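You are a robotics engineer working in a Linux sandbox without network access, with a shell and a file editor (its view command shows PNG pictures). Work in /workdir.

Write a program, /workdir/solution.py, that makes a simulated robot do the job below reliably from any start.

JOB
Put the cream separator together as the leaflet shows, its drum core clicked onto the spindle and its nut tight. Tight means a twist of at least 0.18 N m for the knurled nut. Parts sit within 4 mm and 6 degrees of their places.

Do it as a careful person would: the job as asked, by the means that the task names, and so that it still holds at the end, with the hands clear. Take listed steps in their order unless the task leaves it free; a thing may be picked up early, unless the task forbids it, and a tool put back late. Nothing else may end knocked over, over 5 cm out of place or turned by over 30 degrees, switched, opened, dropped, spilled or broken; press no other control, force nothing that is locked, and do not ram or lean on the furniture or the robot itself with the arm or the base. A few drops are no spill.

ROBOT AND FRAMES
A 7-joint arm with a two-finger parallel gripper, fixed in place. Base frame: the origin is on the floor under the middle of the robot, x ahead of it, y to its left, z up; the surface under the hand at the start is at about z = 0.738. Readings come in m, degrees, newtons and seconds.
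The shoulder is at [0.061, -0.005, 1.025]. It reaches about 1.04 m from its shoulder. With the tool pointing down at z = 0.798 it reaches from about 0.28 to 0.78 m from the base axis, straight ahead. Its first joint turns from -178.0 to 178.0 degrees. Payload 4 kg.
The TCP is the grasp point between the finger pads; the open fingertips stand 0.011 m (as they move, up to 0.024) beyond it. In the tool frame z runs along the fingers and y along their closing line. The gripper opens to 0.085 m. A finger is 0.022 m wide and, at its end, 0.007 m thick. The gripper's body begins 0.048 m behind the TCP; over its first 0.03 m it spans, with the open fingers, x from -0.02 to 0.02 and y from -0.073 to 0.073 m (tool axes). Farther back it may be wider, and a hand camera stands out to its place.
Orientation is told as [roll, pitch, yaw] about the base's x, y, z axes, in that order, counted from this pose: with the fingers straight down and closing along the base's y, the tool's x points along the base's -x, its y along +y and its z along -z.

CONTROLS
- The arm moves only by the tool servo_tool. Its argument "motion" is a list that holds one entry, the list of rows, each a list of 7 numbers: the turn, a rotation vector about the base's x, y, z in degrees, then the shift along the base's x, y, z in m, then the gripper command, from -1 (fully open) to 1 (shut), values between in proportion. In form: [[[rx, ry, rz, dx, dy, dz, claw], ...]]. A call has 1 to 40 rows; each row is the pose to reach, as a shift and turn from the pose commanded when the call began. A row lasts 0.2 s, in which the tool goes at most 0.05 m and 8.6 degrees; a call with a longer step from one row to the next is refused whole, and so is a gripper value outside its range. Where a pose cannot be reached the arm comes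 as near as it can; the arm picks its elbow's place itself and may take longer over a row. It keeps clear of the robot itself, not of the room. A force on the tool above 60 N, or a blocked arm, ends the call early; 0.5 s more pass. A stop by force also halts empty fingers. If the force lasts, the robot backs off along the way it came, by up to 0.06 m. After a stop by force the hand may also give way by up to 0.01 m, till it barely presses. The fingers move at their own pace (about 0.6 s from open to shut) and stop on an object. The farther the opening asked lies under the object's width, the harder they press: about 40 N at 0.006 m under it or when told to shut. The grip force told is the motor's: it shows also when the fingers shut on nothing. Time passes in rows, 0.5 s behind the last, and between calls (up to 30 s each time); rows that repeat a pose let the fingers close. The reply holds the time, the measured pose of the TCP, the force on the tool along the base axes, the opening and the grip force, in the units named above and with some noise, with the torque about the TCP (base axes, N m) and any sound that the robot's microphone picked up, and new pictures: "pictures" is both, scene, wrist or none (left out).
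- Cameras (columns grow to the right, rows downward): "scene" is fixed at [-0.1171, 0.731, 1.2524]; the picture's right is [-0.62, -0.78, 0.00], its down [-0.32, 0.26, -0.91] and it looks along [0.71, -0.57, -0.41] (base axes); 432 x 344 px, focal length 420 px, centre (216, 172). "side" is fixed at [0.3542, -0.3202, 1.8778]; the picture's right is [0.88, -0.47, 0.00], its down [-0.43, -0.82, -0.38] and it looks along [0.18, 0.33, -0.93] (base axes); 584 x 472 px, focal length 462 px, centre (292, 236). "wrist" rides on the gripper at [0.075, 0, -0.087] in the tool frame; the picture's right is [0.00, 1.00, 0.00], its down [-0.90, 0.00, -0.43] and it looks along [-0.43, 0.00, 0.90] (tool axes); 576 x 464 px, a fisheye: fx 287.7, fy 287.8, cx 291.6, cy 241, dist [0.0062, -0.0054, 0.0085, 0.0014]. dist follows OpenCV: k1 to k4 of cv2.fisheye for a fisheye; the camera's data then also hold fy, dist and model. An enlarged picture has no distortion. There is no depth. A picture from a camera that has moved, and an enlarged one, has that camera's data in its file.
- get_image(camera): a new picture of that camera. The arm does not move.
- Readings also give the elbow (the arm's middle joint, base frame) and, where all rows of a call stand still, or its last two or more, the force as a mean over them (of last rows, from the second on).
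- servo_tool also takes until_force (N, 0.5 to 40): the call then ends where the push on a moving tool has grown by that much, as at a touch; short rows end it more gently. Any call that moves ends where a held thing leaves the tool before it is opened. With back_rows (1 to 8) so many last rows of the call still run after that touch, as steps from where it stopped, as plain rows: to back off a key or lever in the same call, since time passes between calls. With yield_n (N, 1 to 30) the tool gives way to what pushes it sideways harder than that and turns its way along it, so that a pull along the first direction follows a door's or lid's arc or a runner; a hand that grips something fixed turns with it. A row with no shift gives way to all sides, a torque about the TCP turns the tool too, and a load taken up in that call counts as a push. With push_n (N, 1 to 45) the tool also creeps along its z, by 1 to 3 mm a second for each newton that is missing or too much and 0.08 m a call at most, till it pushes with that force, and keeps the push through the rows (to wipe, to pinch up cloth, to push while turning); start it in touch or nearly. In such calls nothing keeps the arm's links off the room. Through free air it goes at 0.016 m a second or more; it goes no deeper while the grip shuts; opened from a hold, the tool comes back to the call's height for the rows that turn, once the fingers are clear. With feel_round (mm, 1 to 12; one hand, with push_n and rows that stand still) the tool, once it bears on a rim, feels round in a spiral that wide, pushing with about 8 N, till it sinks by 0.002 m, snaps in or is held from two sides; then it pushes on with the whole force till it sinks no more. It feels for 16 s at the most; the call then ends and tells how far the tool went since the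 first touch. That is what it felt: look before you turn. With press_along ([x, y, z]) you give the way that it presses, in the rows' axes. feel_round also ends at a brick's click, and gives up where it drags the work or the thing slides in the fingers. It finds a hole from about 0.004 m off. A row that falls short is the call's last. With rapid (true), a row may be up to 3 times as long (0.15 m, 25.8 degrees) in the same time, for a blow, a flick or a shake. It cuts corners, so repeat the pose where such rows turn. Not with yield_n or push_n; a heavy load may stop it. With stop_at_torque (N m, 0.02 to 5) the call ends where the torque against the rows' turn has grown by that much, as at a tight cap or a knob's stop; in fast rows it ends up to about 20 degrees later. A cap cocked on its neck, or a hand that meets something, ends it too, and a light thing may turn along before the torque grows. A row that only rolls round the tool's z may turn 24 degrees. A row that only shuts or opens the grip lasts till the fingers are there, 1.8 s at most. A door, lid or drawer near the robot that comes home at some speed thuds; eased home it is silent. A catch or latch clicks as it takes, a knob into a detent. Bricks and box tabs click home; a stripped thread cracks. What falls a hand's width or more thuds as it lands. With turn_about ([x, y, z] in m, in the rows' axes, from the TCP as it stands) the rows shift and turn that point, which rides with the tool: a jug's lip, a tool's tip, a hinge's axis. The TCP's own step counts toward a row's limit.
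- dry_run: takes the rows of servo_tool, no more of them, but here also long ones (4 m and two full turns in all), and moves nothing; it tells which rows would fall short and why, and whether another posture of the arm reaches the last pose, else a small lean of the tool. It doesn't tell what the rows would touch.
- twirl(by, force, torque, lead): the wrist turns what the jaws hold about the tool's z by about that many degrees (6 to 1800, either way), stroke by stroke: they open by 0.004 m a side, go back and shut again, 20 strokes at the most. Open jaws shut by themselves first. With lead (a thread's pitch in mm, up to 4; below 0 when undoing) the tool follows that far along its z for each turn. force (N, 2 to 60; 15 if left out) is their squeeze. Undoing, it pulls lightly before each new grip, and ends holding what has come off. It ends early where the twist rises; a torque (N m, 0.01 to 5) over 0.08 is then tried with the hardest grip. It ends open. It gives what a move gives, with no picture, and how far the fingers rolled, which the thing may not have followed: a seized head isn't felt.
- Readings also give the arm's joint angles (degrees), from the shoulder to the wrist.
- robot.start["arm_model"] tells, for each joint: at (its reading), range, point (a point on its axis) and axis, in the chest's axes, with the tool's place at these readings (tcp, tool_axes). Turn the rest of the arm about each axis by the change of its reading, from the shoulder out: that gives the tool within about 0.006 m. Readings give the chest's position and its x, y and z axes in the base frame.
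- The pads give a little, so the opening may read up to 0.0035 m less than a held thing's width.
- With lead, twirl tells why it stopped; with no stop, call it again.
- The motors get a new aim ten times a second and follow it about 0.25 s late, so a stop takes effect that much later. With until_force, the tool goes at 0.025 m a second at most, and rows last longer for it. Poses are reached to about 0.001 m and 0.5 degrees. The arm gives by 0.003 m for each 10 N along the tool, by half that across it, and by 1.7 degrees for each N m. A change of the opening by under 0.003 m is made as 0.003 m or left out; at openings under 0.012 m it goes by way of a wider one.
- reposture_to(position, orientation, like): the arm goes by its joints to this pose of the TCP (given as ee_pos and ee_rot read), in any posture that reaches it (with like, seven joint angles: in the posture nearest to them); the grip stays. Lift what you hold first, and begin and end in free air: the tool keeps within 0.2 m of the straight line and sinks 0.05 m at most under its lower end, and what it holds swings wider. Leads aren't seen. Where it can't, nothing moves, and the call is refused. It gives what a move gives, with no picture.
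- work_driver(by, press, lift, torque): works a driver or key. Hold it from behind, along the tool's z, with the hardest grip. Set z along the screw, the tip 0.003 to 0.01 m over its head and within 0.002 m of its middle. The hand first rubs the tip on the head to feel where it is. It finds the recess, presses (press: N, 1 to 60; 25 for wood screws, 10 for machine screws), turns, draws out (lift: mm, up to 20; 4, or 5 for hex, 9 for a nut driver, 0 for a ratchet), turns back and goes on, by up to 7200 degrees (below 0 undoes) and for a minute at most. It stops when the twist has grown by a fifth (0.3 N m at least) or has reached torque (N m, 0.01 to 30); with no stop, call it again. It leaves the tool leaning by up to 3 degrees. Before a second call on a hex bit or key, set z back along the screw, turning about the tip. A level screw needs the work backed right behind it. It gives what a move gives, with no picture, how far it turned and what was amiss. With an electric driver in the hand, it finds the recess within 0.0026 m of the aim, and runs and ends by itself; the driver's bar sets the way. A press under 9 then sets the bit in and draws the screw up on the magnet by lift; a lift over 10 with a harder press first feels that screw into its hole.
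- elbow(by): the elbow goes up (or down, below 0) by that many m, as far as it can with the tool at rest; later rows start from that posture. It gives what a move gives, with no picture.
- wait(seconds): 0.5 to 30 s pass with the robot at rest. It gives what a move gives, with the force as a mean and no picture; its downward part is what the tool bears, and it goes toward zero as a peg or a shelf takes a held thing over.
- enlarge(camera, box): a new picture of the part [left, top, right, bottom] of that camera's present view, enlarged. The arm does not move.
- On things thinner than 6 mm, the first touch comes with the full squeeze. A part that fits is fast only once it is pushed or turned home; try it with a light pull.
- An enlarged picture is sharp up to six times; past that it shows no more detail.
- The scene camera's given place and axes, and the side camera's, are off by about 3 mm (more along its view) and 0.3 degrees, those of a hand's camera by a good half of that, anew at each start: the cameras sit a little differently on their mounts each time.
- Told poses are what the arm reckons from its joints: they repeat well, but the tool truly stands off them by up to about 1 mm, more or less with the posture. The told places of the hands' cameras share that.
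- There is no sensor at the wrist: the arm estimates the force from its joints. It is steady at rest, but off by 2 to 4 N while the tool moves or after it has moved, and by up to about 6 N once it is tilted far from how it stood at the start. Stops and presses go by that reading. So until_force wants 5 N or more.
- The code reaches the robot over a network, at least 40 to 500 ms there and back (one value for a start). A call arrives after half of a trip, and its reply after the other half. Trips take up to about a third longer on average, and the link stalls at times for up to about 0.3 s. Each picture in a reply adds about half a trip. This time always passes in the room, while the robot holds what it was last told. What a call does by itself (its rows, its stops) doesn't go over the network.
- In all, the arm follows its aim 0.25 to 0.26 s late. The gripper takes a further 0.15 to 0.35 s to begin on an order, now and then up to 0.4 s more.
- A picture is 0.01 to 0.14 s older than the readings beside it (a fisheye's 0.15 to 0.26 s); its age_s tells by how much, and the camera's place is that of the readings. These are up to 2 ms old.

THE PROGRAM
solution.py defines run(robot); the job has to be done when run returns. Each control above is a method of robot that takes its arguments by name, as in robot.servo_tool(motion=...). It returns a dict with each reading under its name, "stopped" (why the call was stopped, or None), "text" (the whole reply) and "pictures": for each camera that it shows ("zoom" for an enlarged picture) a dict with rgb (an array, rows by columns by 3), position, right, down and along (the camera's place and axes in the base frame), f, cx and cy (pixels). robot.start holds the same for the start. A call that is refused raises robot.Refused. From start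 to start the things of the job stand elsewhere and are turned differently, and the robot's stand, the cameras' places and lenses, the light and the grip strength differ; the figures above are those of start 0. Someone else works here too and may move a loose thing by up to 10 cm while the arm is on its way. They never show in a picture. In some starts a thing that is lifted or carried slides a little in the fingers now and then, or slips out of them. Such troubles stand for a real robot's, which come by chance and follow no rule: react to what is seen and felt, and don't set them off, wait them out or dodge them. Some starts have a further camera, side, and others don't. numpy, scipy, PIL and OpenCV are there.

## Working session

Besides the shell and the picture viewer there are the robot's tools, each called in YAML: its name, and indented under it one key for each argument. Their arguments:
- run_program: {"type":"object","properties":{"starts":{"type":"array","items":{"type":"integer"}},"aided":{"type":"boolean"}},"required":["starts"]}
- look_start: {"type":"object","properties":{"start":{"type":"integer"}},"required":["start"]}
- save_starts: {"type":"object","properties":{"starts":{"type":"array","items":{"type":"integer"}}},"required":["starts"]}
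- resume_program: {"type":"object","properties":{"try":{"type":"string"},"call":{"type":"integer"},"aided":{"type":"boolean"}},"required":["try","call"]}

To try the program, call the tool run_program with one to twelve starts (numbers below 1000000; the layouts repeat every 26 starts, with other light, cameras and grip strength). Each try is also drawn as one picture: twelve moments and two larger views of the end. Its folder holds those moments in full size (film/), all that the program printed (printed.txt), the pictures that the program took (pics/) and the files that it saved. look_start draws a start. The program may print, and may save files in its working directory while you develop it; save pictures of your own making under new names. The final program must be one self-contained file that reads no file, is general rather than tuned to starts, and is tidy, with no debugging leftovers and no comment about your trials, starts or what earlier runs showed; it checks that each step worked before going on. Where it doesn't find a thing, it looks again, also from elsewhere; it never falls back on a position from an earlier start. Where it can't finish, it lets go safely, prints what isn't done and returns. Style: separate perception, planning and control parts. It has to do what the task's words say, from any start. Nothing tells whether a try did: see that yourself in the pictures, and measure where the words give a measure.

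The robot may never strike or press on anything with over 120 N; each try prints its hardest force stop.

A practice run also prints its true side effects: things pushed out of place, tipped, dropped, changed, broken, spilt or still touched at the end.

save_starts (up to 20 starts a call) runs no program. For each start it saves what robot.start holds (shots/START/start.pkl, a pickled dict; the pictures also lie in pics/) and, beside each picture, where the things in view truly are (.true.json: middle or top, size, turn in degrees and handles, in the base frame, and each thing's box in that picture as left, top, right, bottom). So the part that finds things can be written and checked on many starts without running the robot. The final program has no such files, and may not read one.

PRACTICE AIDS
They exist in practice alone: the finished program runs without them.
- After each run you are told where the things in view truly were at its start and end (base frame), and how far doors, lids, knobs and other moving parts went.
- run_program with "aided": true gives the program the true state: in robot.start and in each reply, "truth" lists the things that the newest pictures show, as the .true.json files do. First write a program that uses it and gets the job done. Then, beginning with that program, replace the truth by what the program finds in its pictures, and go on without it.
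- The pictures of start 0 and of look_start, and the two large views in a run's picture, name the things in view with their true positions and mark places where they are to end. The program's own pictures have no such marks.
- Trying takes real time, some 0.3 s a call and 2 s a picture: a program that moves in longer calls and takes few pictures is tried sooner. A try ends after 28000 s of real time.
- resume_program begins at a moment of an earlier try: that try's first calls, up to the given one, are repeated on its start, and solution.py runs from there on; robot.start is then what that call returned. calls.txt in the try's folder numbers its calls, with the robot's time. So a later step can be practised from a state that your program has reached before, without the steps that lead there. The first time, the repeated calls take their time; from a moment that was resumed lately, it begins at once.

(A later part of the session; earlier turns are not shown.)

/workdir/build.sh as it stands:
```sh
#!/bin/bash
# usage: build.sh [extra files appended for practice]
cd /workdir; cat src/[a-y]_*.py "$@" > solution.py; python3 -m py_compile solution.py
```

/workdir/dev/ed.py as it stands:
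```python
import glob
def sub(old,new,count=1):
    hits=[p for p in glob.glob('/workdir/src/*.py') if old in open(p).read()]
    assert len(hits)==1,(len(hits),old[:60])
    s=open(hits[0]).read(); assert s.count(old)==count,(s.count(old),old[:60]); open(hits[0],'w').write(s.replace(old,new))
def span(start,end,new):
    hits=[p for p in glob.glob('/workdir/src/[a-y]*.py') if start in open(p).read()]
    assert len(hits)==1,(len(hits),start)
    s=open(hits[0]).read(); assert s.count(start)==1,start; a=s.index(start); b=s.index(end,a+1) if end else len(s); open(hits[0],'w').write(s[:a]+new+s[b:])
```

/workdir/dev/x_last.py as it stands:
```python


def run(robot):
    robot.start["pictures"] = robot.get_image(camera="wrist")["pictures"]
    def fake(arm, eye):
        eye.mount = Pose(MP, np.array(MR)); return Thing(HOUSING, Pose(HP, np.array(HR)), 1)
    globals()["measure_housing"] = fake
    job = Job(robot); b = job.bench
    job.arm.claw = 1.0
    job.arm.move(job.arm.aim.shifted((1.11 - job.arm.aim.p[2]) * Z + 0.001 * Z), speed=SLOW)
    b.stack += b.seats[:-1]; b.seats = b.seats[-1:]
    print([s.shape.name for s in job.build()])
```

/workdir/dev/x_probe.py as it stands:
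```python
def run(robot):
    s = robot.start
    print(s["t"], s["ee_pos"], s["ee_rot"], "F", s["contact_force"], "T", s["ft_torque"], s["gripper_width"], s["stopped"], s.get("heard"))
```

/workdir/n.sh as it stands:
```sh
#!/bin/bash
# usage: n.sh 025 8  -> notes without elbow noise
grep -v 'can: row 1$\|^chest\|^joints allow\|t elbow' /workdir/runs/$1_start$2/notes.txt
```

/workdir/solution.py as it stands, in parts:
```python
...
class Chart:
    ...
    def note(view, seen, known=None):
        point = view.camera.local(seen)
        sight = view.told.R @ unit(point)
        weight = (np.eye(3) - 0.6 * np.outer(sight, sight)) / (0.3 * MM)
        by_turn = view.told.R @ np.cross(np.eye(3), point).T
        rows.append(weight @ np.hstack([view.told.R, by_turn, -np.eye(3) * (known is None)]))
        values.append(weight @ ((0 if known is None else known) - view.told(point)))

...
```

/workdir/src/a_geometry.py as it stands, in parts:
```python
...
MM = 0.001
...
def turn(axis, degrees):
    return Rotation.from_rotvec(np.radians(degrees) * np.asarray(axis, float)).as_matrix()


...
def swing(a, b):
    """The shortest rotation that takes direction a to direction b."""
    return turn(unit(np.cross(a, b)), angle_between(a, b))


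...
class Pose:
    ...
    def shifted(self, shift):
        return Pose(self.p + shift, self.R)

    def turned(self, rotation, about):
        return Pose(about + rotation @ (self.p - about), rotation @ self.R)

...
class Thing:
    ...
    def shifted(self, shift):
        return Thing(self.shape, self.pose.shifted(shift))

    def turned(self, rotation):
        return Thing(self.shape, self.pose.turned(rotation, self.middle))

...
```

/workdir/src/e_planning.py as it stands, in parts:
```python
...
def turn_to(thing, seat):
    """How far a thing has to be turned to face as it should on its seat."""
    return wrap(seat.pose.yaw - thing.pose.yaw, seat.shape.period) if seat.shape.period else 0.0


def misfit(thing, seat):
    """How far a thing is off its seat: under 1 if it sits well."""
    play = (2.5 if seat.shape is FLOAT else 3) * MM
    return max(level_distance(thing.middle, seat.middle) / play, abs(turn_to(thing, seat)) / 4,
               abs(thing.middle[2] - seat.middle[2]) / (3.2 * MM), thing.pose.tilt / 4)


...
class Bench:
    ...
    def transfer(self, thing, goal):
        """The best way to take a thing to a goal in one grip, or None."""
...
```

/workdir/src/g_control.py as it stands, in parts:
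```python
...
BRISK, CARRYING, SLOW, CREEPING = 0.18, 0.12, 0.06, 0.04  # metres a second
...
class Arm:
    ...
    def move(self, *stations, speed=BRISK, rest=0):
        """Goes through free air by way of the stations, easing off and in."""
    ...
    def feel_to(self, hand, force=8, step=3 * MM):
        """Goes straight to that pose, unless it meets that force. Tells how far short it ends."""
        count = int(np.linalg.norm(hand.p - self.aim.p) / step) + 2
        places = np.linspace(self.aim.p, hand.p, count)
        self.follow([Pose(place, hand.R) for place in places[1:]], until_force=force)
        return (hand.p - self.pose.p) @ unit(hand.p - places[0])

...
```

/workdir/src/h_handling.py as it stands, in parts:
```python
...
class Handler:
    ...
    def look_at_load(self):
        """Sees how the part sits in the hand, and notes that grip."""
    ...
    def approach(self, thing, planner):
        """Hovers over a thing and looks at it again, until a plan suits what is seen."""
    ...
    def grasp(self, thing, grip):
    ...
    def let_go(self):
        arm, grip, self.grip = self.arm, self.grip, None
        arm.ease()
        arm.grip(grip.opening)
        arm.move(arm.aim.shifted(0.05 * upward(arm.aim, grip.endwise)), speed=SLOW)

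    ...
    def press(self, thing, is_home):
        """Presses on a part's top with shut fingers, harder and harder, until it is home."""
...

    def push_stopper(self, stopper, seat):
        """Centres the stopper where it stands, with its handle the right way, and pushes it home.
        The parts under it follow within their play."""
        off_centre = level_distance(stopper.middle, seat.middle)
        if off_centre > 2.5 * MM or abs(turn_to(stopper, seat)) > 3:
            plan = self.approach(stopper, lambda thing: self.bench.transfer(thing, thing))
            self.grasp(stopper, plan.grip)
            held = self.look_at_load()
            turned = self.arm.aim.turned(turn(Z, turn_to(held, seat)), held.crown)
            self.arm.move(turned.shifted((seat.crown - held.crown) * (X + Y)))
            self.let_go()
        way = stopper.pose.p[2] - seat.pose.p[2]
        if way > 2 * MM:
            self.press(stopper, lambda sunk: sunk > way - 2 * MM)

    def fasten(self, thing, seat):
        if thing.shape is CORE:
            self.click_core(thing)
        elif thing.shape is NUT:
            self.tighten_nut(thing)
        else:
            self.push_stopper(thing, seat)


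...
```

```bash
cd /workdir && cat > dev/_e.py <<'EOF'
from ed import *
span('    def push_stopper(self, stopper, seat):', '    def fasten(self', '''    def straighten(self, stopper, seat):
        """Sets the stopper upright and in the middle, with its handle the right way. The parts
        under it follow within their play, and a light push settles them."""
        arm, plan = self.arm, self.approach(stopper, lambda same: self.bench.transfer(same, same))
        self.grasp(stopper, plan.grip)
        held = self.look_at_load()
        righting = turn(Z, turn_to(held, seat)) @ swing(held.pose.R[:, 2], Z)
        arm.move(arm.aim.turned(righting, held.crown).shifted((seat.crown - held.crown) * (X + Y)),
                 speed=CREEPING)
        arm.feel_to(arm.aim.shifted(-0.01 * Z), force=12)
        self.let_go()

    def push_stopper(self, stopper, seat):
        way = stopper.pose.p[2] - seat.pose.p[2]
        if misfit(stopper, seat.shifted(way * Z)) > 0.8:
            self.straighten(stopper, seat)
            stopper = seat.shifted(way * Z)
        if way > 2 * MM:
            self.press(stopper, lambda sunk: sunk > way - 2 * MM)

''')
EOF
cd dev && python3 _e.py && cd .. && sed -i 's/^    print(\[s.shape.name/    globals()["MOST_SETBACKS"] = 3\n&/' dev/x_last.py && ./build.sh src/z_debug.py runs/065_start200/cal.py dev/x_last.py
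```

```text
(no output)
```

resume_program:
  try: "064_start200"
  call: 502

```text
start 200: the program ran to its end; ended at 1368 s after 62 calls; force stops 0; side effects: none; picture: runs/068_start200/film.png
truly, at the start (base frame, m): cone disc middle [0.757, 0.208, 0.754], turned -68.0 degrees; cone disc middle [0.53, 0.16, 0.754], turned -162.0 degrees; cone disc middle [0.451, 0.093, 0.754], turned -134.0 degrees; drum hood middle [0.373, 0.17, 0.774], turned 148.0 degrees; milk spout middle [0.131, 0.34, 0.755], turned -67.0 degrees; cream spout middle [0.732, -0.093, 0.755], turned -47.0 degrees; float chamber middle [0.397, 0.467, 0.775], turned -36.0 degrees; orange float middle [0.334, 0.271, 0.752], turned -37.0 degrees; milk hopper middle [0.22, 0.573, 0.778], turned -45.0 degrees; red stopper middle [0.6, 0.43, 0.751], turned -39.0 degrees; drum core middle [0.615, 0.26, 0.786], turned 32.0 degrees; knurled nut middle [0.728, 0.076, 0.745], turned 75.0 degrees; wiring chart middle [0.76, 0.408, 0.861], turned 139.0 degrees
truly, at the end (base frame, m): milk spout middle [0.458, 0.35, 0.844], turned 140.0 degrees; cream spout middle [0.508, 0.31, 0.87], turned -37.0 degrees; float chamber middle [0.482, 0.328, 0.916], turned -118.0 degrees; milk hopper middle [0.482, 0.33, 0.985], turned -54.0 degrees; red stopper middle [0.482, 0.33, 1.001], turned -41.0 degrees
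[]
```

```bash
cd /workdir && ./n.sh 068 200 | grep -v '^    t.* w \(8[45]\|4[56]\)\|^stock\|unwind\|^plan\|seen' | cut -c1-130; cp dev/final_candidate_1.py solution.py
```

```text
    t 1252.30 n 7  p [481.7 329.2 1109.6] err [0.1 0.2 -1.4] F [-0.8 -0.5 -2.4] w 0.0  
  insp red stopper 0 [-0.2 -2.4 -5.2] tilt 5.80 yaw -0.14 m 0.94 cpu 1.76
    t 1311.00 n 1  p [486.1 333.3 1054.2] err [-0.3 -0.2 -0.3] F [-0.8 0.0 -0.7] w 32.0  
  held 11 [0.7 0.0 -0.1] [-0.0 -0.2 0.0] m 0.94
    t 1313.70 n 5  p [480.2 327.5 1054.5] err [0.1 -0.0 0.2] F [-0.9 0.6 -0.3] w 32.0  
    t 1315.50 n 4 feel p [479.8 327.3 1054.4] err [-0.3 -0.2 10.1] F [-1.2 0.6 -0.6] w 32.0 stopped in row 4: the force on the too
    t 1316.60 n 1  p [479.9 327.2 1054.4] err [0.1 -0.1 0.0] F [-1.1 0.9 -0.5] w 32.0  
    t 1323.00 n 7  p [481.4 328.2 1097.1] err [0.2 -0.7 0.5] F [1.3 -0.8 -0.2] w 0.0  
    t 1324.90 n 5  p [481.3 329.0 1078.5] err [0.1 0.1 -0.1] F [-0.3 0.3 0.3] w 0.0  
    t 1326.20 n 2  p [481.5 328.7 1073.4] err [0.3 -0.2 2.8] F [-1.7 1.4 5.9] w 0.0  
    t 1327.40 n 2  p [481.7 328.9 1073.4] err [0.5 -0.0 6.8] F [-2.0 1.1 11.7] w 0.0  
    t 1329.50 n 6  p [481.4 328.9 1096.2] err [0.2 -0.0 -0.4] F [-0.5 2.5 -2.9] w 0.0  
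  insp red stopper 12 [0.0 0.6 -5.9] tilt 0.13 yaw 0.75 m 0.97 cpu 0.65
  tube 14 0.60 m 0.56
  tube 15 3.46 m 0.34
  insp milk hopper 16 [1.1 0.2 -0.1] tilt 0.38 yaw 0.00 m 0.73 cpu 0.62
!! []
```

```bash
cd /workdir && sed 's/b.seats = b.seats\[-1:\]/b.seats = [b.seats[-1].spun(9)]/; /job.arm.claw = 1.0/d; /job.arm.move/d' dev/x_last.py > dev/x_last2.py && ./build.sh src/z_debug.py runs/065_start200/cal.py dev/x_last2.py
```

```text
(no output)
```

resume_program:
  try: "053_start200"
  call: 425

```text
start 200: the program ran to its end; ended at 1230 s after 66 calls; force stops 0; side effects: none; picture: runs/069_start200/film.png
truly, at the start (base frame, m): cone disc middle [0.757, 0.208, 0.754], turned -68.0 degrees; cone disc middle [0.53, 0.16, 0.754], turned -162.0 degrees; cone disc middle [0.451, 0.093, 0.754], turned -134.0 degrees; drum hood middle [0.373, 0.17, 0.774], turned 148.0 degrees; milk spout middle [0.131, 0.34, 0.755], turned -67.0 degrees; cream spout middle [0.732, -0.093, 0.755], turned -47.0 degrees; float chamber middle [0.397, 0.467, 0.775], turned -36.0 degrees; orange float middle [0.334, 0.271, 0.752], turned -37.0 degrees; milk hopper middle [0.22, 0.573, 0.778], turned -45.0 degrees; red stopper middle [0.6, 0.43, 0.751], turned -39.0 degrees; drum core middle [0.615, 0.26, 0.786], turned 32.0 degrees; knurled nut middle [0.728, 0.076, 0.745], turned 75.0 degrees; wiring chart middle [0.76, 0.408, 0.861], turned 139.0 degrees
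truly, at the end (base frame, m): cone disc middle [0.482, 0.33, 0.866], turned 71.0 degrees; cone disc middle [0.481, 0.33, 0.842], turned -144.0 degrees; cone disc middle [0.481, 0.33, 0.854], turned -112.0 degrees; drum hood middle [0.481, 0.329, 0.86], turned 152.0 degrees; milk spout middle [0.457, 0.351, 0.844], turned 140.0 degrees; cream spout middle [0.506, 0.311, 0.87], turned -37.0 degrees; float chamber middle [0.481, 0.33, 0.916], turned -117.0 degrees; orange float middle [0.481, 0.328, 0.931], turned -72.0 degrees; milk hopper middle [0.482, 0.329, 0.985], turned -46.0 degrees; red stopper middle [0.482, 0.329, 0.999], turned -32.0 degrees; drum core middle [0.481, 0.329, 0.864], turned 51.0 degrees; knurled nut middle [0.481, 0.329, 0.901], turned 95.0 degrees
[]
```

```bash
cd /workdir && ./n.sh 069 200 | grep 'insp\|tube\|!!\|feel' | cut -c1-130; ./build.sh; awk 'length>100' solution.py; cp solution.py dev/final_candidate_2.py; grep -c "note(\|pickle" solution.py; grep -n "pickle\|notes.txt\|truth" solution.py
```

```text
  insp red stopper 0 [-0.9 1.5 6.7] tilt 0.74 yaw -8.58 m 0.97 cpu 0.63
    t 1164.20 n 14 feel p [480.9 328.9 1067.0] err [0.2 0.4 1.2] F [-0.1 -0.3 -1.0] w 46.4  
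    t 1170.80 n 4 feel p [480.9 327.7 1065.2] err [-0.5 -0.5 9.3] F [-0.6 0.2 -1.3] w 32.0 stopped in row 4: the force on the tool
  insp red stopper 12 [0.5 0.3 -7.2] tilt 0.11 yaw 0.33 m 0.96 cpu 0.74
  tube 14 -0.10 m 0.38
  tube 15 3.98 m 0.32
  insp milk hopper 16 [0.5 -0.7 0.1] tilt 0.21 yaw 0.00 m 0.84 cpu 0.14
!! []
3
```

run_program:
  starts: [97,98,99,100,101,102,103,104,105,106,107,226]

```text
start 97: the program ran to its end; ended at 912 s after 390 calls; force stops 0; side effects: none; picture: runs/070_start97/film.png
truly, at the start (base frame, m): cone disc middle [0.494, 0.187, 0.753], turned -31.0 degrees; cone disc middle [0.56, 0.056, 0.753], turned 75.0 degrees; cone disc middle [0.804, -0.073, 0.753], turned 164.0 degrees; drum hood middle [0.373, 0.241, 0.773], turned 80.0 degrees; milk spout middle [0.264, 0.413, 0.754], turned 137.0 degrees; cream spout middle [0.812, 0.146, 0.754], turned -37.0 degrees; float chamber middle [0.405, 0.488, 0.774], turned -133.0 degrees; orange float middle [0.606, 0.224, 0.751], turned 74.0 degrees; milk hopper middle [0.117, 0.612, 0.777], turned 46.0 degrees; red stopper middle [0.712, 0.081, 0.787], turned 94.0 degrees; drum core middle [0.697, 0.278, 0.785], turned -47.0 degrees; knurled nut middle [0.669, -0.04, 0.744], turned -71.0 degrees
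truly, at the end (base frame, m): cone disc middle [0.521, 0.348, 0.852], turned -29.0 degrees; cone disc middle [0.521, 0.348, 0.864], turned 106.0 degrees; cone disc middle [0.522, 0.348, 0.84], turned 176.0 degrees; drum hood middle [0.521, 0.347, 0.859], turned 67.0 degrees; milk spout middle [0.498, 0.369, 0.843], turned 137.0 degrees; cream spout middle [0.544, 0.326, 0.869], turned -43.0 degrees; float chamber middle [0.521, 0.347, 0.915], turned 154.0 degrees; orange float middle [0.522, 0.348, 0.929], turned 32.0 degrees; milk hopper middle [0.521, 0.348, 0.984], turned 0.0 degrees; red stopper middle [0.521, 0.348, 0.998], turned 137.0 degrees; drum core middle [0.521, 0.348, 0.863], turned 16.0 degrees; knurled nut middle [0.521, 0.348, 0.899], turned -53.0 degrees
Setback: stopped in row 6: the held thing left the tool; the commanded pose is now the measured one.
The cream separator is put together.

start 98: the program ran to its end; ended at 976 s after 444 calls; force stops 0; side effects: none; picture: runs/070_start98/film.png
truly, at the start (base frame, m): cone disc middle [0.543, 0.207, 0.749], turned -121.0 degrees; cone disc middle [0.759, -0.049, 0.749], turned 15.0 degrees; cone disc middle [0.491, 0.107, 0.749], turned 73.0 degrees; drum hood middle [0.358, 0.185, 0.768], turned 82.0 degrees; milk spout middle [0.221, 0.392, 0.75], turned 140.0 degrees; cream spout middle [0.8, 0.127, 0.75], turned -38.0 degrees; float chamber middle [0.428, 0.459, 0.77], turned -42.0 degrees; orange float middle [0.395, 0.324, 0.747], turned -59.0 degrees; milk hopper middle [0.268, 0.613, 0.773], turned -44.0 degrees; red stopper middle [0.625, 0.177, 0.783], turned 46.0 degrees; drum core middle [0.669, 0.26, 0.78], turned 54.0 degrees; knurled nut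 middle [0.709, 0.027, 0.74], turned -102.0 degrees
truly, at the end (base frame, m): cone disc middle [0.519, 0.333, 0.86], turned -30.0 degrees; cone disc middle [0.52, 0.332, 0.836], turned 45.0 degrees; cone disc middle [0.519, 0.333, 0.848], turned 101.0 degrees; drum hood middle [0.519, 0.333, 0.854], turned 80.0 degrees; milk spout middle [0.496, 0.355, 0.839], turned 136.0 degrees; cream spout middle [0.541, 0.311, 0.865], turned -44.0 degrees; float chamber middle [0.519, 0.332, 0.911], turned -116.0 degrees; orange float middle [0.519, 0.333, 0.925], turned 152.0 degrees; milk hopper middle [0.518, 0.333, 0.98], turned -47.0 degrees; red stopper middle [0.519, 0.333, 0.994], turned 136.0 degrees; drum core middle [0.519, 0.333, 0.858], turned 116.0 degrees; knurled nut middle [0.519, 0.333, 0.895], turned -90.0 degrees
Setback: stopped in row 6: the held thing left the tool; the commanded pose is now the measured one.
Setback: stopped in row 1: the held thing left the tool; the commanded pose is now the measured one.
Setback: the milk spout isn't where it was.
The cream separator is put together.

start 99: the program ran to its end; ended at 880 s after 364 calls; force stops 0; side effects: none; picture: runs/070_start99/film.png
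truly, at the start (base frame, m): cone disc middle [0.479, 0.087, 0.75], turned -44.0 degrees; cone disc middle [0.711, -0.139, 0.75], turned 135.0 degrees; cone disc middle [0.605, -0.031, 0.75], turned -93.0 degrees; drum hood middle [0.398, 0.16, 0.769], turned 139.0 degrees; milk spout middle [0.206, 0.326, 0.751], turned 145.0 degrees; cream spout middle [0.801, 0.1, 0.751], turned -36.0 degrees; float chamber middle [0.397, 0.419, 0.771], turned -32.0 degrees; orange float middle [0.355, 0.26, 0.748], turned -50.0 degrees; milk hopper middle [0.255, 0.534, 0.774], turned -41.0 degrees; red stopper middle [0.668, 0.063, 0.784], turned 126.0 degrees; drum core middle [0.666, 0.213, 0.781], turned 170.0 degrees; knurled nut middle [0.559, 0.166, 0.741], turned -79.0 degrees
truly, at the end (base frame, m): cone disc middle [0.5, 0.283, 0.849], turned -25.0 degrees; cone disc middle [0.5, 0.283, 0.861], turned -177.0 degrees; cone disc middle [0.5, 0.283, 0.837], turned -65.0 degrees; drum hood middle [0.5, 0.282, 0.855], turned 142.0 degrees; milk spout middle [0.476, 0.304, 0.84], turned 139.0 degrees; cream spout middle [0.524, 0.261, 0.866], turned -41.0 degrees; float chamber middle [0.5, 0.283, 0.912], turned -118.0 degrees; orange float middle [0.5, 0.283, 0.926], turned 29.0 degrees; milk hopper middle [0.5, 0.284, 0.981], turned -55.0 degrees; red stopper middle [0.501, 0.284, 0.995], turned 140.0 degrees; drum core middle [0.5, 0.283, 0.859], turned -126.0 degrees; knurled nut middle [0.5, 0.283, 0.896], turned -3.0 degrees
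The cream separator is put together.

start 100: the program ran to its end; ended at 805 s after 350 calls; force stops 0; side effects: none; picture: runs/070_start100/film.png
truly, at the start (base frame, m): cone disc middle [0.456, 0.158, 0.755], turned -112.0 degrees; cone disc middle [0.589, 0.256, 0.755], turned 138.0 degrees; cone disc middle [0.724, 0.008, 0.755], turned 14.0 degrees; drum hood middle [0.332, 0.187, 0.774], turned 42.0 degrees; milk spout middle [0.216, 0.331, 0.756], turned 146.0 degrees; cream spout middle [0.903, 0.102, 0.756], turned -50.0 degrees; float chamber middle [0.391, 0.452, 0.776], turned -26.0 degrees; orange float middle [0.384, 0.291, 0.753], turned -25.0 degrees; milk hopper middle [0.194, 0.558, 0.779], turned -35.0 degrees; red stopper middle [0.507, 0.216, 0.789], turned 95.0 degrees; drum core middle [0.697, 0.237, 0.786], turned -37.0 degrees; knurled nut middle [0.824, -0.122, 0.746], turned 159.0 degrees; separator leaflet middle [0.396, 0.675, 0.873], turned -34.0 degrees
truly, at the end (base frame, m): cone disc middle [0.493, 0.325, 0.842], turned -85.0 degrees; cone disc middle [0.492, 0.325, 0.866], turned -151.0 degrees; cone disc middle [0.493, 0.325, 0.854], turned 56.0 degrees; drum hood middle [0.493, 0.325, 0.86], turned 56.0 degrees; milk spout middle [0.466, 0.343, 0.845], turned 146.0 degrees; cream spout middle [0.518, 0.307, 0.871], turned -34.0 degrees; float chamber middle [0.492, 0.325, 0.917], turned 105.0 degrees; orange float middle [0.492, 0.325, 0.931], turned 166.0 degrees; milk hopper middle [0.492, 0.326, 0.986], turned -39.0 degrees; red stopper middle [0.493, 0.325, 1.0], turned -34.0 degrees; drum core middle [0.492, 0.325, 0.864], turned 4.0 degrees; knurled nut middle [0.492, 0.325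, 0.901], turned 22.0 degrees
The cream separator is put together.

start 101: the program ran to its end; ended at 789 s after 350 calls; force stops 1, the hardest at 60 N; side effects: none; picture: runs/070_start101/film.png
truly, at the start (base frame, m): cone disc middle [0.519, 0.099, 0.75], turned -54.0 degrees; cone disc middle [0.675, 0.019, 0.75], turned 137.0 degrees; cone disc middle [0.755, -0.084, 0.75], turned -44.0 degrees; drum hood middle [0.472, 0.199, 0.769], turned -40.0 degrees; milk spout middle [0.243, 0.365, 0.751], turned -47.0 degrees; cream spout middle [0.883, 0.06, 0.751], turned -79.0 degrees; float chamber middle [0.467, 0.45, 0.771], turned -50.0 degrees; orange float middle [0.39, 0.273, 0.748], turned -24.0 degrees; milk hopper middle [0.275, 0.587, 0.774], turned -47.0 degrees; red stopper middle [0.564, 0.178, 0.784], turned 64.0 degrees; drum core middle [0.657, 0.237, 0.781], turned -4.0 degrees; knurled nut middle [0.793, 0.209, 0.741], turned -155.0 degrees
truly, at the end (base frame, m): cone disc middle [0.562, 0.32, 0.849], turned -36.0 degrees; cone disc middle [0.562, 0.32, 0.861], turned 171.0 degrees; cone disc middle [0.562, 0.32, 0.837], turned -11.0 degrees; drum hood middle [0.562, 0.32, 0.855], turned -37.0 degrees; milk spout middle [0.537, 0.34, 0.84], turned 138.0 degrees; cream spout middle [0.586, 0.298, 0.866], turned -42.0 degrees; float chamber middle [0.562, 0.32, 0.912], turned -137.0 degrees; orange float middle [0.563, 0.32, 0.926], turned -51.0 degrees; milk hopper middle [0.562, 0.32, 0.981], turned -74.0 degrees; red stopper middle [0.563, 0.32, 0.995], turned -42.0 degrees; drum core middle [0.562, 0.32, 0.859], turned 14.0 degrees; knurled nut middle [0.562, 0.32, 0.896], turned -124.0 degrees
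The cream separator is put together.

start 102: the program ran to its end; ended at 794 s after 351 calls; force stops 0; side effects: none; picture: runs/070_start102/film.png
truly, at the start (base frame, m): cone disc middle [0.567, 0.063, 0.745], turned -64.0 degrees; cone disc middle [0.648, 0.127, 0.745], turned -56.0 degrees; cone disc middle [0.706, -0.058, 0.745], turned -79.0 degrees; drum hood middle [0.484, 0.147, 0.765], turned 42.0 degrees; milk spout middle [0.302, 0.345, 0.746], turned -42.0 degrees; cream spout middle [0.944, -0.02, 0.746], turned 1.0 degrees; float chamber middle [0.527, 0.4, 0.766], turned -52.0 degrees; orange float middle [0.452, 0.269, 0.743], turned -44.0 degrees; milk hopper middle [0.359, 0.536, 0.769], turned -43.0 degrees; red stopper middle [0.657, 0.021, 0.779], turned 147.0 degrees; drum core middle [0.759, 0.237, 0.777], turned -69.0 degrees; knurled nut middle [0.826, -0.119, 0.736], turned -132.0 degrees
truly, at the end (base frame, m): cone disc middle [0.613, 0.278, 0.844], turned -31.0 degrees; cone disc middle [0.613, 0.277, 0.856], turned -39.0 degrees; cone disc middle [0.613, 0.277, 0.832], turned -46.0 degrees; drum hood middle [0.613, 0.277, 0.851], turned 60.0 degrees; milk spout middle [0.588, 0.299, 0.835], turned 138.0 degrees; cream spout middle [0.636, 0.256, 0.861], turned -42.0 degrees; float chamber middle [0.613, 0.277, 0.907], turned -123.0 degrees; orange float middle [0.613, 0.277, 0.921], turned -101.0 degrees; milk hopper middle [0.612, 0.278, 0.976], turned -59.0 degrees; red stopper middle [0.613, 0.278, 0.99], turned 138.0 degrees; drum core middle [0.613, 0.277, 0.855], turned -21.0 degrees; knurled nut middle [0.613, 0.277, 0.891], turned -98.0 degrees
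The cream separator is put together.

start 103: the program ran to its end; ended at 1413 s after 610 calls; force stops 0; side effects: none; picture: runs/070_start103/film.png
truly, at the start (base frame, m): cone disc middle [0.43, 0.123, 0.763], turned 4.0 degrees; cone disc middle [0.5, 0.047, 0.763], turned 52.0 degrees; cone disc middle [0.593, 0.003, 0.763], turned -79.0 degrees; drum hood middle [0.315, 0.207, 0.783], turned 72.0 degrees; milk spout middle [0.214, 0.362, 0.764], turned 143.0 degrees; cream spout middle [0.78, 0.113, 0.764], turned 122.0 degrees; float chamber middle [0.345, 0.456, 0.784], turned -129.0 degrees; orange float middle [0.53, 0.18, 0.761], turned 170.0 degrees; milk hopper middle [0.091, 0.571, 0.787], turned -33.0 degrees; red stopper middle [0.386, 0.263, 0.797], turned -55.0 degrees; drum core middle [0.626, 0.244, 0.795], turned 135.0 degrees; knurled nut middle [0.699, -0.006, 0.754], turned 64.0 degrees
truly, at the end (base frame, m): cone disc middle [0.478, 0.333, 0.874], turned 11.0 degrees; cone disc middle [0.478, 0.332, 0.85], turned 88.0 degrees; cone disc middle [0.478, 0.332, 0.862], turned -43.0 degrees; drum hood middle [0.478, 0.332, 0.869], turned 63.0 degrees; milk spout middle [0.454, 0.352, 0.853], turned 140.0 degrees; cream spout middle [0.502, 0.312, 0.879], turned -40.0 degrees; float chamber middle [0.478, 0.332, 0.925], turned 162.0 degrees; orange float middle [0.478, 0.332, 0.939], turned -171.0 degrees; milk hopper middle [0.478, 0.333, 0.994], turned -66.0 degrees; red stopper middle [0.478, 0.333, 1.008], turned -39.0 degrees; drum core middle [0.477, 0.332, 0.873], turned 141.0 degrees; knurled nut middle [0.477, 0.332, 0.909], turned 87.0 degrees
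Setback: the cone disc isn't where it was.
Setback: stopped in row 10: the held thing left the tool; the commanded pose is now the measured one.
Setback: the cone disc isn't where it was.
The cream separator is put together.

start 104: the program ran to its end; ended at 951 s after 368 calls; force stops 0; side effects: none; picture: runs/070_start104/film.png
truly, at the start (base frame, m): cone disc middle [0.608, -0.084, 0.747], turned -152.0 degrees; cone disc middle [0.514, -0.144, 0.747], turned -18.0 degrees; cone disc middle [0.519, -0.271, 0.747], turned 125.0 degrees; drum hood middle [0.485, 0.109, 0.767], turned 96.0 degrees; milk spout middle [0.436, 0.299, 0.748], turned 98.0 degrees; cream spout middle [0.715, -0.329, 0.748], turned 155.0 degrees; float chamber middle [0.639, 0.265, 0.768], turned -76.0 degrees; orange float middle [0.548, -0.001, 0.745], turned -80.0 degrees; milk hopper middle [0.593, 0.446, 0.771], turned -77.0 degrees; red stopper middle [0.703, 0.014, 0.781], turned -92.0 degrees; drum core middle [0.733, -0.078, 0.779], turned -93.0 degrees; knurled nut middle [0.557, -0.391, 0.738], turned 144.0 degrees
truly, at the end (base frame, m): cone disc middle [0.657, 0.09, 0.858], turned -125.0 degrees; cone disc middle [0.657, 0.09, 0.846], turned 10.0 degrees; cone disc middle [0.657, 0.09, 0.834], turned 167.0 degrees; drum hood middle [0.656, 0.09, 0.853], turned 93.0 degrees; milk spout middle [0.65, 0.12, 0.837], turned 103.0 degrees; cream spout middle [0.664, 0.059, 0.863], turned -78.0 degrees; float chamber middle [0.657, 0.089, 0.909], turned -154.0 degrees; orange float middle [0.657, 0.09, 0.923], turned 23.0 degrees; milk hopper middle [0.657, 0.09, 0.978], turned -81.0 degrees; red stopper middle [0.658, 0.09, 0.992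], turned -77.0 degrees; drum core middle [0.657, 0.09, 0.857], turned -50.0 degrees; knurled nut middle [0.657, 0.09, 0.893], turned -175.0 degrees
The cream separator is put together.

start 105: the program ran to its end; ended at 970 s after 405 calls; force stops 0; side effects: none; picture: runs/070_start105/film.png
truly, at the start (base frame, m): cone disc middle [0.614, 0.084, 0.745], turned 61.0 degrees; cone disc middle [0.526, -0.006, 0.745], turned 83.0 degrees; cone disc middle [0.646, -0.125, 0.745], turned -2.0 degrees; drum hood middle [0.438, 0.096, 0.765], turned 180.0 degrees; milk spout middle [0.317, 0.331, 0.746], turned 123.0 degrees; cream spout middle [0.834, -0.055, 0.746], turned 165.0 degrees; float chamber middle [0.513, 0.385, 0.766], turned -56.0 degrees; orange float middle [0.487, 0.219, 0.743], turned -43.0 degrees; milk hopper middle [0.387, 0.523, 0.769], turned -52.0 degrees; red stopper middle [0.743, 0.075, 0.779], turned -135.0 degrees; drum core middle [0.714, 0.231, 0.777], turned -160.0 degrees; knurled nut middle [0.738, -0.191, 0.736], turned -80.0 degrees
truly, at the end (base frame, m): cone disc middle [0.599, 0.23, 0.856], turned 90.0 degrees; cone disc middle [0.599, 0.228, 0.832], turned 98.0 degrees; cone disc middle [0.599, 0.229, 0.844], turned 25.0 degrees; drum hood middle [0.599, 0.229, 0.851], turned -171.0 degrees; milk spout middle [0.579, 0.255, 0.835], turned 128.0 degrees; cream spout middle [0.619, 0.204, 0.861], turned -51.0 degrees; float chamber middle [0.6, 0.229, 0.907], turned -137.0 degrees; orange float middle [0.599, 0.229, 0.921], turned 117.0 degrees; milk hopper middle [0.599, 0.229, 0.976], turned -95.0 degrees; red stopper middle [0.599, 0.23, 0.99], turned -51.0 degrees; drum core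 middle [0.599, 0.229, 0.855], turned -1.0 degrees; knurled nut middle [0.599, 0.229, 0.891], turned -62.0 degrees
Setback: the milk hopper isn't in the hand as it was taken.
The cream separator is put together.

start 106: the program ran to its end; ended at 890 s after 375 calls; force stops 0; side effects: none; picture: runs/070_start106/film.png
truly, at the start (base frame, m): cone disc middle [0.391, 0.154, 0.755], turned 42.0 degrees; cone disc middle [0.488, -0.02, 0.755], turned 12.0 degrees; cone disc middle [0.563, -0.087, 0.755], turned 31.0 degrees; drum hood middle [0.546, 0.084, 0.775], turned -64.0 degrees; milk spout middle [0.248, 0.378, 0.756], turned 126.0 degrees; cream spout middle [0.746, 0.012, 0.756], turned -64.0 degrees; float chamber middle [0.46, 0.46, 0.776], turned -57.0 degrees; orange float middle [0.417, 0.279, 0.753], turned -70.0 degrees; milk hopper middle [0.342, 0.588, 0.779], turned -55.0 degrees; red stopper middle [0.65, -0.14, 0.789], turned 102.0 degrees; drum core middle [0.659, 0.171, 0.787], turned 71.0 degrees; knurled nut middle [0.704, -0.189, 0.746], turned 24.0 degrees; separator leaflet middle [0.581, 0.606, 0.873], turned -57.0 degrees
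truly, at the end (base frame, m): cone disc middle [0.534, 0.252, 0.842], turned 45.0 degrees; cone disc middle [0.534, 0.252, 0.854], turned 45.0 degrees; cone disc middle [0.534, 0.252, 0.866], turned 79.0 degrees; drum hood middle [0.534, 0.252, 0.861], turned 29.0 degrees; milk spout middle [0.516, 0.279, 0.845], turned 123.0 degrees; cream spout middle [0.551, 0.224, 0.871], turned -56.0 degrees; float chamber middle [0.533, 0.252, 0.917], turned -129.0 degrees; orange float middle [0.534, 0.252, 0.931], turned -142.0 degrees; milk hopper middle [0.534, 0.252, 0.986], turned -65.0 degrees; red stopper middle [0.535, 0.253, 1.0], turned 123.0 degrees; drum core middle [0.534, 0.252, 0.865], turned 149.0 degrees; knurled nut middle [0.534, 0.252, 0.901], turned 89.0 degrees
Setback: the drum hood isn't where it was.
The cream separator is put together.

start 107: the program ran to its end; ended at 902 s after 398 calls; force stops 0; side effects: none; picture: runs/070_start107/film.png
truly, at the start (base frame, m): cone disc middle [0.691, -0.037, 0.753], turned -71.0 degrees; cone disc middle [0.693, -0.18, 0.753], turned 36.0 degrees; cone disc middle [0.738, -0.272, 0.753], turned 33.0 degrees; drum hood middle [0.48, -0.021, 0.772], turned 160.0 degrees; milk spout middle [0.4, 0.243, 0.754], turned 124.0 degrees; cream spout middle [0.92, -0.266, 0.754], turned 146.0 degrees; float chamber middle [0.607, 0.278, 0.774], turned -57.0 degrees; orange float middle [0.554, 0.125, 0.751], turned -57.0 degrees; milk hopper middle [0.5, 0.424, 0.777], turned -58.0 degrees; red stopper middle [0.577, -0.118, 0.787], turned -40.0 degrees; drum core middle [0.804, 0.031, 0.784], turned 175.0 degrees; knurled nut middle [0.846, -0.102, 0.744], turned -130.0 degrees
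truly, at the end (base frame, m): cone disc middle [0.677, 0.108, 0.852], turned -54.0 degrees; cone disc middle [0.678, 0.108, 0.84], turned 42.0 degrees; cone disc middle [0.678, 0.108, 0.864], turned 52.0 degrees; drum hood middle [0.678, 0.108, 0.858], turned 177.0 degrees; milk spout middle [0.66, 0.134, 0.843], turned 124.0 degrees; cream spout middle [0.695, 0.081, 0.869], turned -58.0 degrees; float chamber middle [0.678, 0.108, 0.915], turned -130.0 degrees; orange float middle [0.678, 0.109, 0.929], turned -100.0 degrees; milk hopper middle [0.677, 0.109, 0.984], turned -82.0 degrees; red stopper middle [0.678, 0.109, 0.998], turned -58.0 degrees; drum core middle [0.678, 0.108, 0.862], turned -153.0 degrees; knurled nut middle [0.678, 0.108, 0.899], turned -123.0 degrees
Setback: stopped in row 5: the held thing left the tool; the commanded pose is now the measured one.
The cream separator is put together.

start 226: the program ran to its end; ended at 1368 s after 501 calls; force stops 0; side effects: none; picture: runs/070_start226/film.png
truly, at the start (base frame, m): cone disc middle [0.757, 0.208, 0.749], turned -68.0 degrees; cone disc middle [0.53, 0.16, 0.749], turned -162.0 degrees; cone disc middle [0.451, 0.093, 0.749], turned -134.0 degrees; drum hood middle [0.373, 0.17, 0.768], turned 148.0 degrees; milk spout middle [0.131, 0.34, 0.75], turned -67.0 degrees; cream spout middle [0.732, -0.093, 0.75], turned -47.0 degrees; float chamber middle [0.397, 0.467, 0.77], turned -36.0 degrees; orange float middle [0.334, 0.271, 0.747], turned -37.0 degrees; milk hopper middle [0.22, 0.573, 0.773], turned -45.0 degrees; red stopper middle [0.6, 0.43, 0.745], turned -39.0 degrees; drum core middle [0.615, 0.26, 0.78], turned 32.0 degrees; knurled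 nut middle [0.728, 0.076, 0.74], turned 75.0 degrees; separator leaflet middle [0.429, 0.682, 0.866], turned -41.0 degrees
truly, at the end (base frame, m): cone disc middle [0.482, 0.329, 0.86], turned 71.0 degrees; cone disc middle [0.482, 0.329, 0.848], turned -143.0 degrees; cone disc middle [0.481, 0.329, 0.836], turned -113.0 degrees; drum hood middle [0.481, 0.33, 0.854], turned 151.0 degrees; milk spout middle [0.457, 0.35, 0.839], turned 139.0 degrees; cream spout middle [0.505, 0.308, 0.865], turned -41.0 degrees; float chamber middle [0.482, 0.328, 0.911], turned -121.0 degrees; orange float middle [0.482, 0.329, 0.925], turned -78.0 degrees; milk hopper middle [0.48, 0.329, 0.98], turned -55.0 degrees; red stopper middle [0.481, 0.33, 0.994], turned -41.0 degrees; drum core middle [0.481, 0.329, 0.858], turned 51.0 degrees; knurled nut middle [0.481, 0.329, 0.895], turned 96.0 degrees
Setback: stopped in row 10: the held thing left the tool; the commanded pose is now the measured one.
Setback: the cream spout isn't where it was.
The cream separator is put together.
```

```bash
cd /workdir && cmp solution.py runs/070_start101/solution.py && echo same file; sed -n 59,75p runs/070_start101/calls.txt | sed 's/ s servo_tool//' | tr '\n' ';'; cp dev/x_probe.py solution.py
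```

```text
same file
59 119.1 s enlarge;60 120.6 s elbow;61 125.1;62 125.1 s enlarge;63 128.7;64 130.3;65 131.2;66 132.2;67 133.2;68 134.1;69 135.4;70 137.0;71 137.9 s elbow;72 141.2;73 141.3 s enlarge;74 142.2 s elbow;75 146.7;
```

View /workdir/runs/070_start105/film.png

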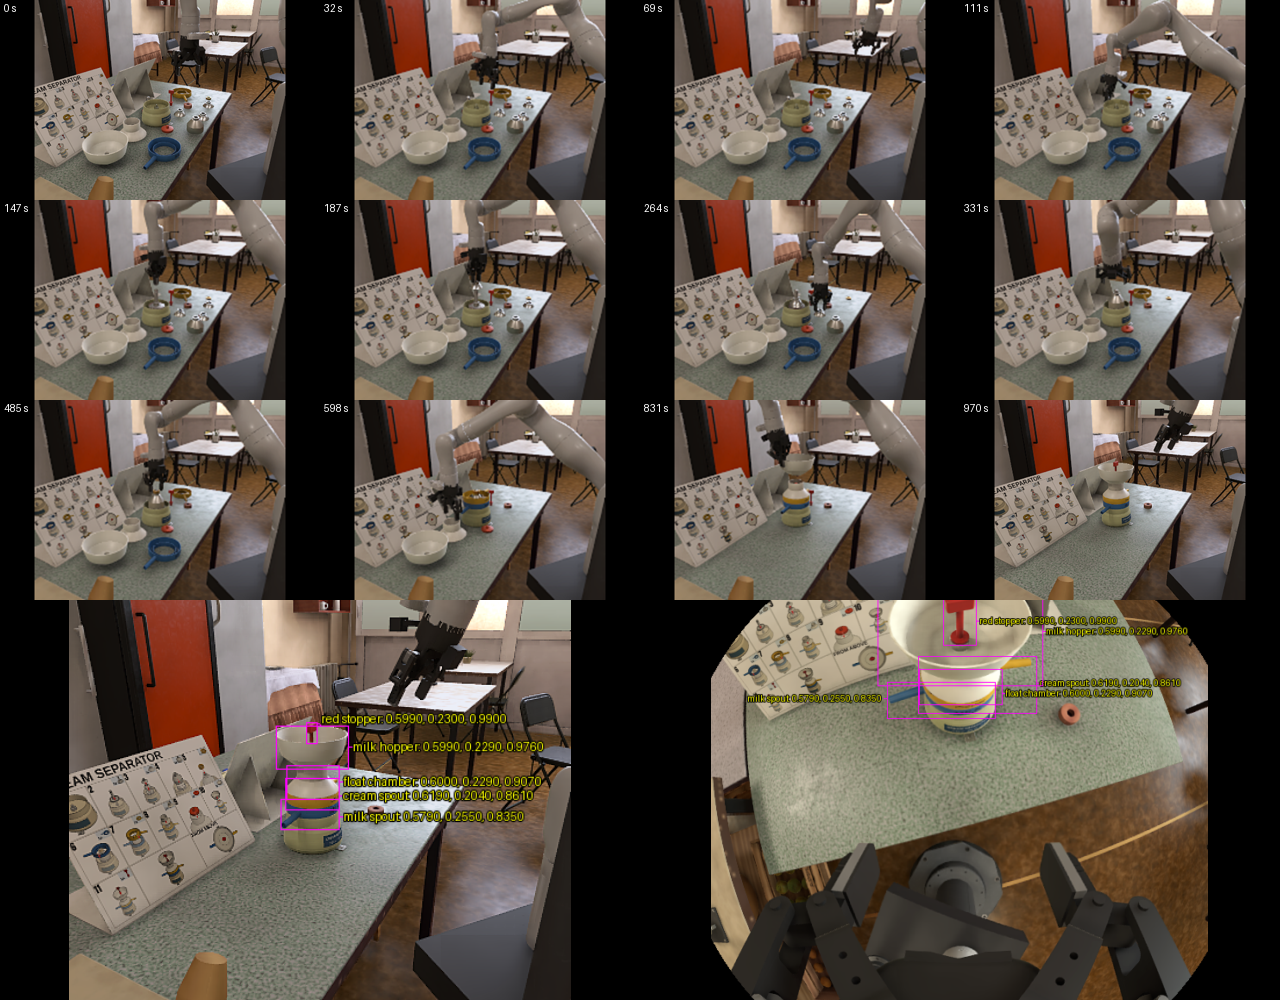

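resume_program:
  try: "070_start101"
  call: 69

```text
start 101: the program ran to its end; ended at 135 s after 0 calls; force stops 1, the hardest at 60 N; side effects: sep drum is still touched; picture: runs/071_start101/film.png
truly, at the start (base frame, m): cone disc middle [0.519, 0.099, 0.75], turned -54.0 degrees; cone disc middle [0.675, 0.019, 0.75], turned 137.0 degrees; cone disc middle [0.755, -0.084, 0.75], turned -44.0 degrees; drum hood middle [0.472, 0.199, 0.769], turned -40.0 degrees; milk spout middle [0.243, 0.365, 0.751], turned -47.0 degrees; cream spout middle [0.883, 0.06, 0.751], turned -79.0 degrees; float chamber middle [0.467, 0.45, 0.771], turned -50.0 degrees; orange float middle [0.39, 0.273, 0.748], turned -24.0 degrees; milk hopper middle [0.275, 0.587, 0.774], turned -47.0 degrees; red stopper middle [0.564, 0.178, 0.784], turned 64.0 degrees; drum core middle [0.657, 0.237, 0.781], turned -4.0 degrees; knurled nut middle [0.793, 0.209, 0.741], turned -155.0 degrees
truly, at the end (base frame, m): cone disc middle [0.519, 0.099, 0.75], turned -54.0 degrees; cone disc middle [0.675, 0.019, 0.75], turned 137.0 degrees; cone disc middle [0.755, -0.084, 0.75], turned -44.0 degrees; drum hood middle [0.472, 0.199, 0.769], turned -40.0 degrees; milk spout middle [0.243, 0.365, 0.751], turned -47.0 degrees; cream spout middle [0.883, 0.06, 0.751], turned -79.0 degrees; float chamber middle [0.467, 0.45, 0.771], turned -50.0 degrees; orange float middle [0.39, 0.273, 0.748], turned -24.0 degrees; milk hopper middle [0.275, 0.587, 0.774], turned -47.0 degrees; red stopper middle [0.564, 0.178, 0.784], turned 64.0 degrees; drum core middle [0.562, 0.32, 0.859], turned 14.0 degrees; knurled nut middle [0.793, 0.209, 0.741], turned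 -155.0 degrees; wiring chart middle [0.843, 0.391, 0.857], turned 138.0 degrees; separator leaflet middle [0.524, 0.668, 0.868], turned -44.0 degrees
135.4 [0.5635, 0.3215, 0.9295] [0.2, 0.5, -147.3] F [-3.1, -0.4, 0.9] T [-0.05, -0.33, -0.04] 0.0 stopped in row 2: the force on the tool passed its limit at 60 N (the readings are from after the stop); the commanded pose is now the measured one snap
```

```bash
cd /workdir && cp dev/final_candidate_2.py solution.py && cmp solution.py runs/070_start101/solution.py && python3 -m py_compile solution.py && echo "final file restored" && wc -l solution.py && grep -n "open(\|pickle\|truth\|print(" solution.py
```

```text
final file restored
2217 solution.py
2105:            print(f"Setback: {trouble}.")
2165:            print(f"The {fault.shape.name} has shifted, and is fitted anew.")
2215:        print("Not done:", ", ".join(shape.name for shape in undone))
2217:        print("The cream separator is put together.")
```

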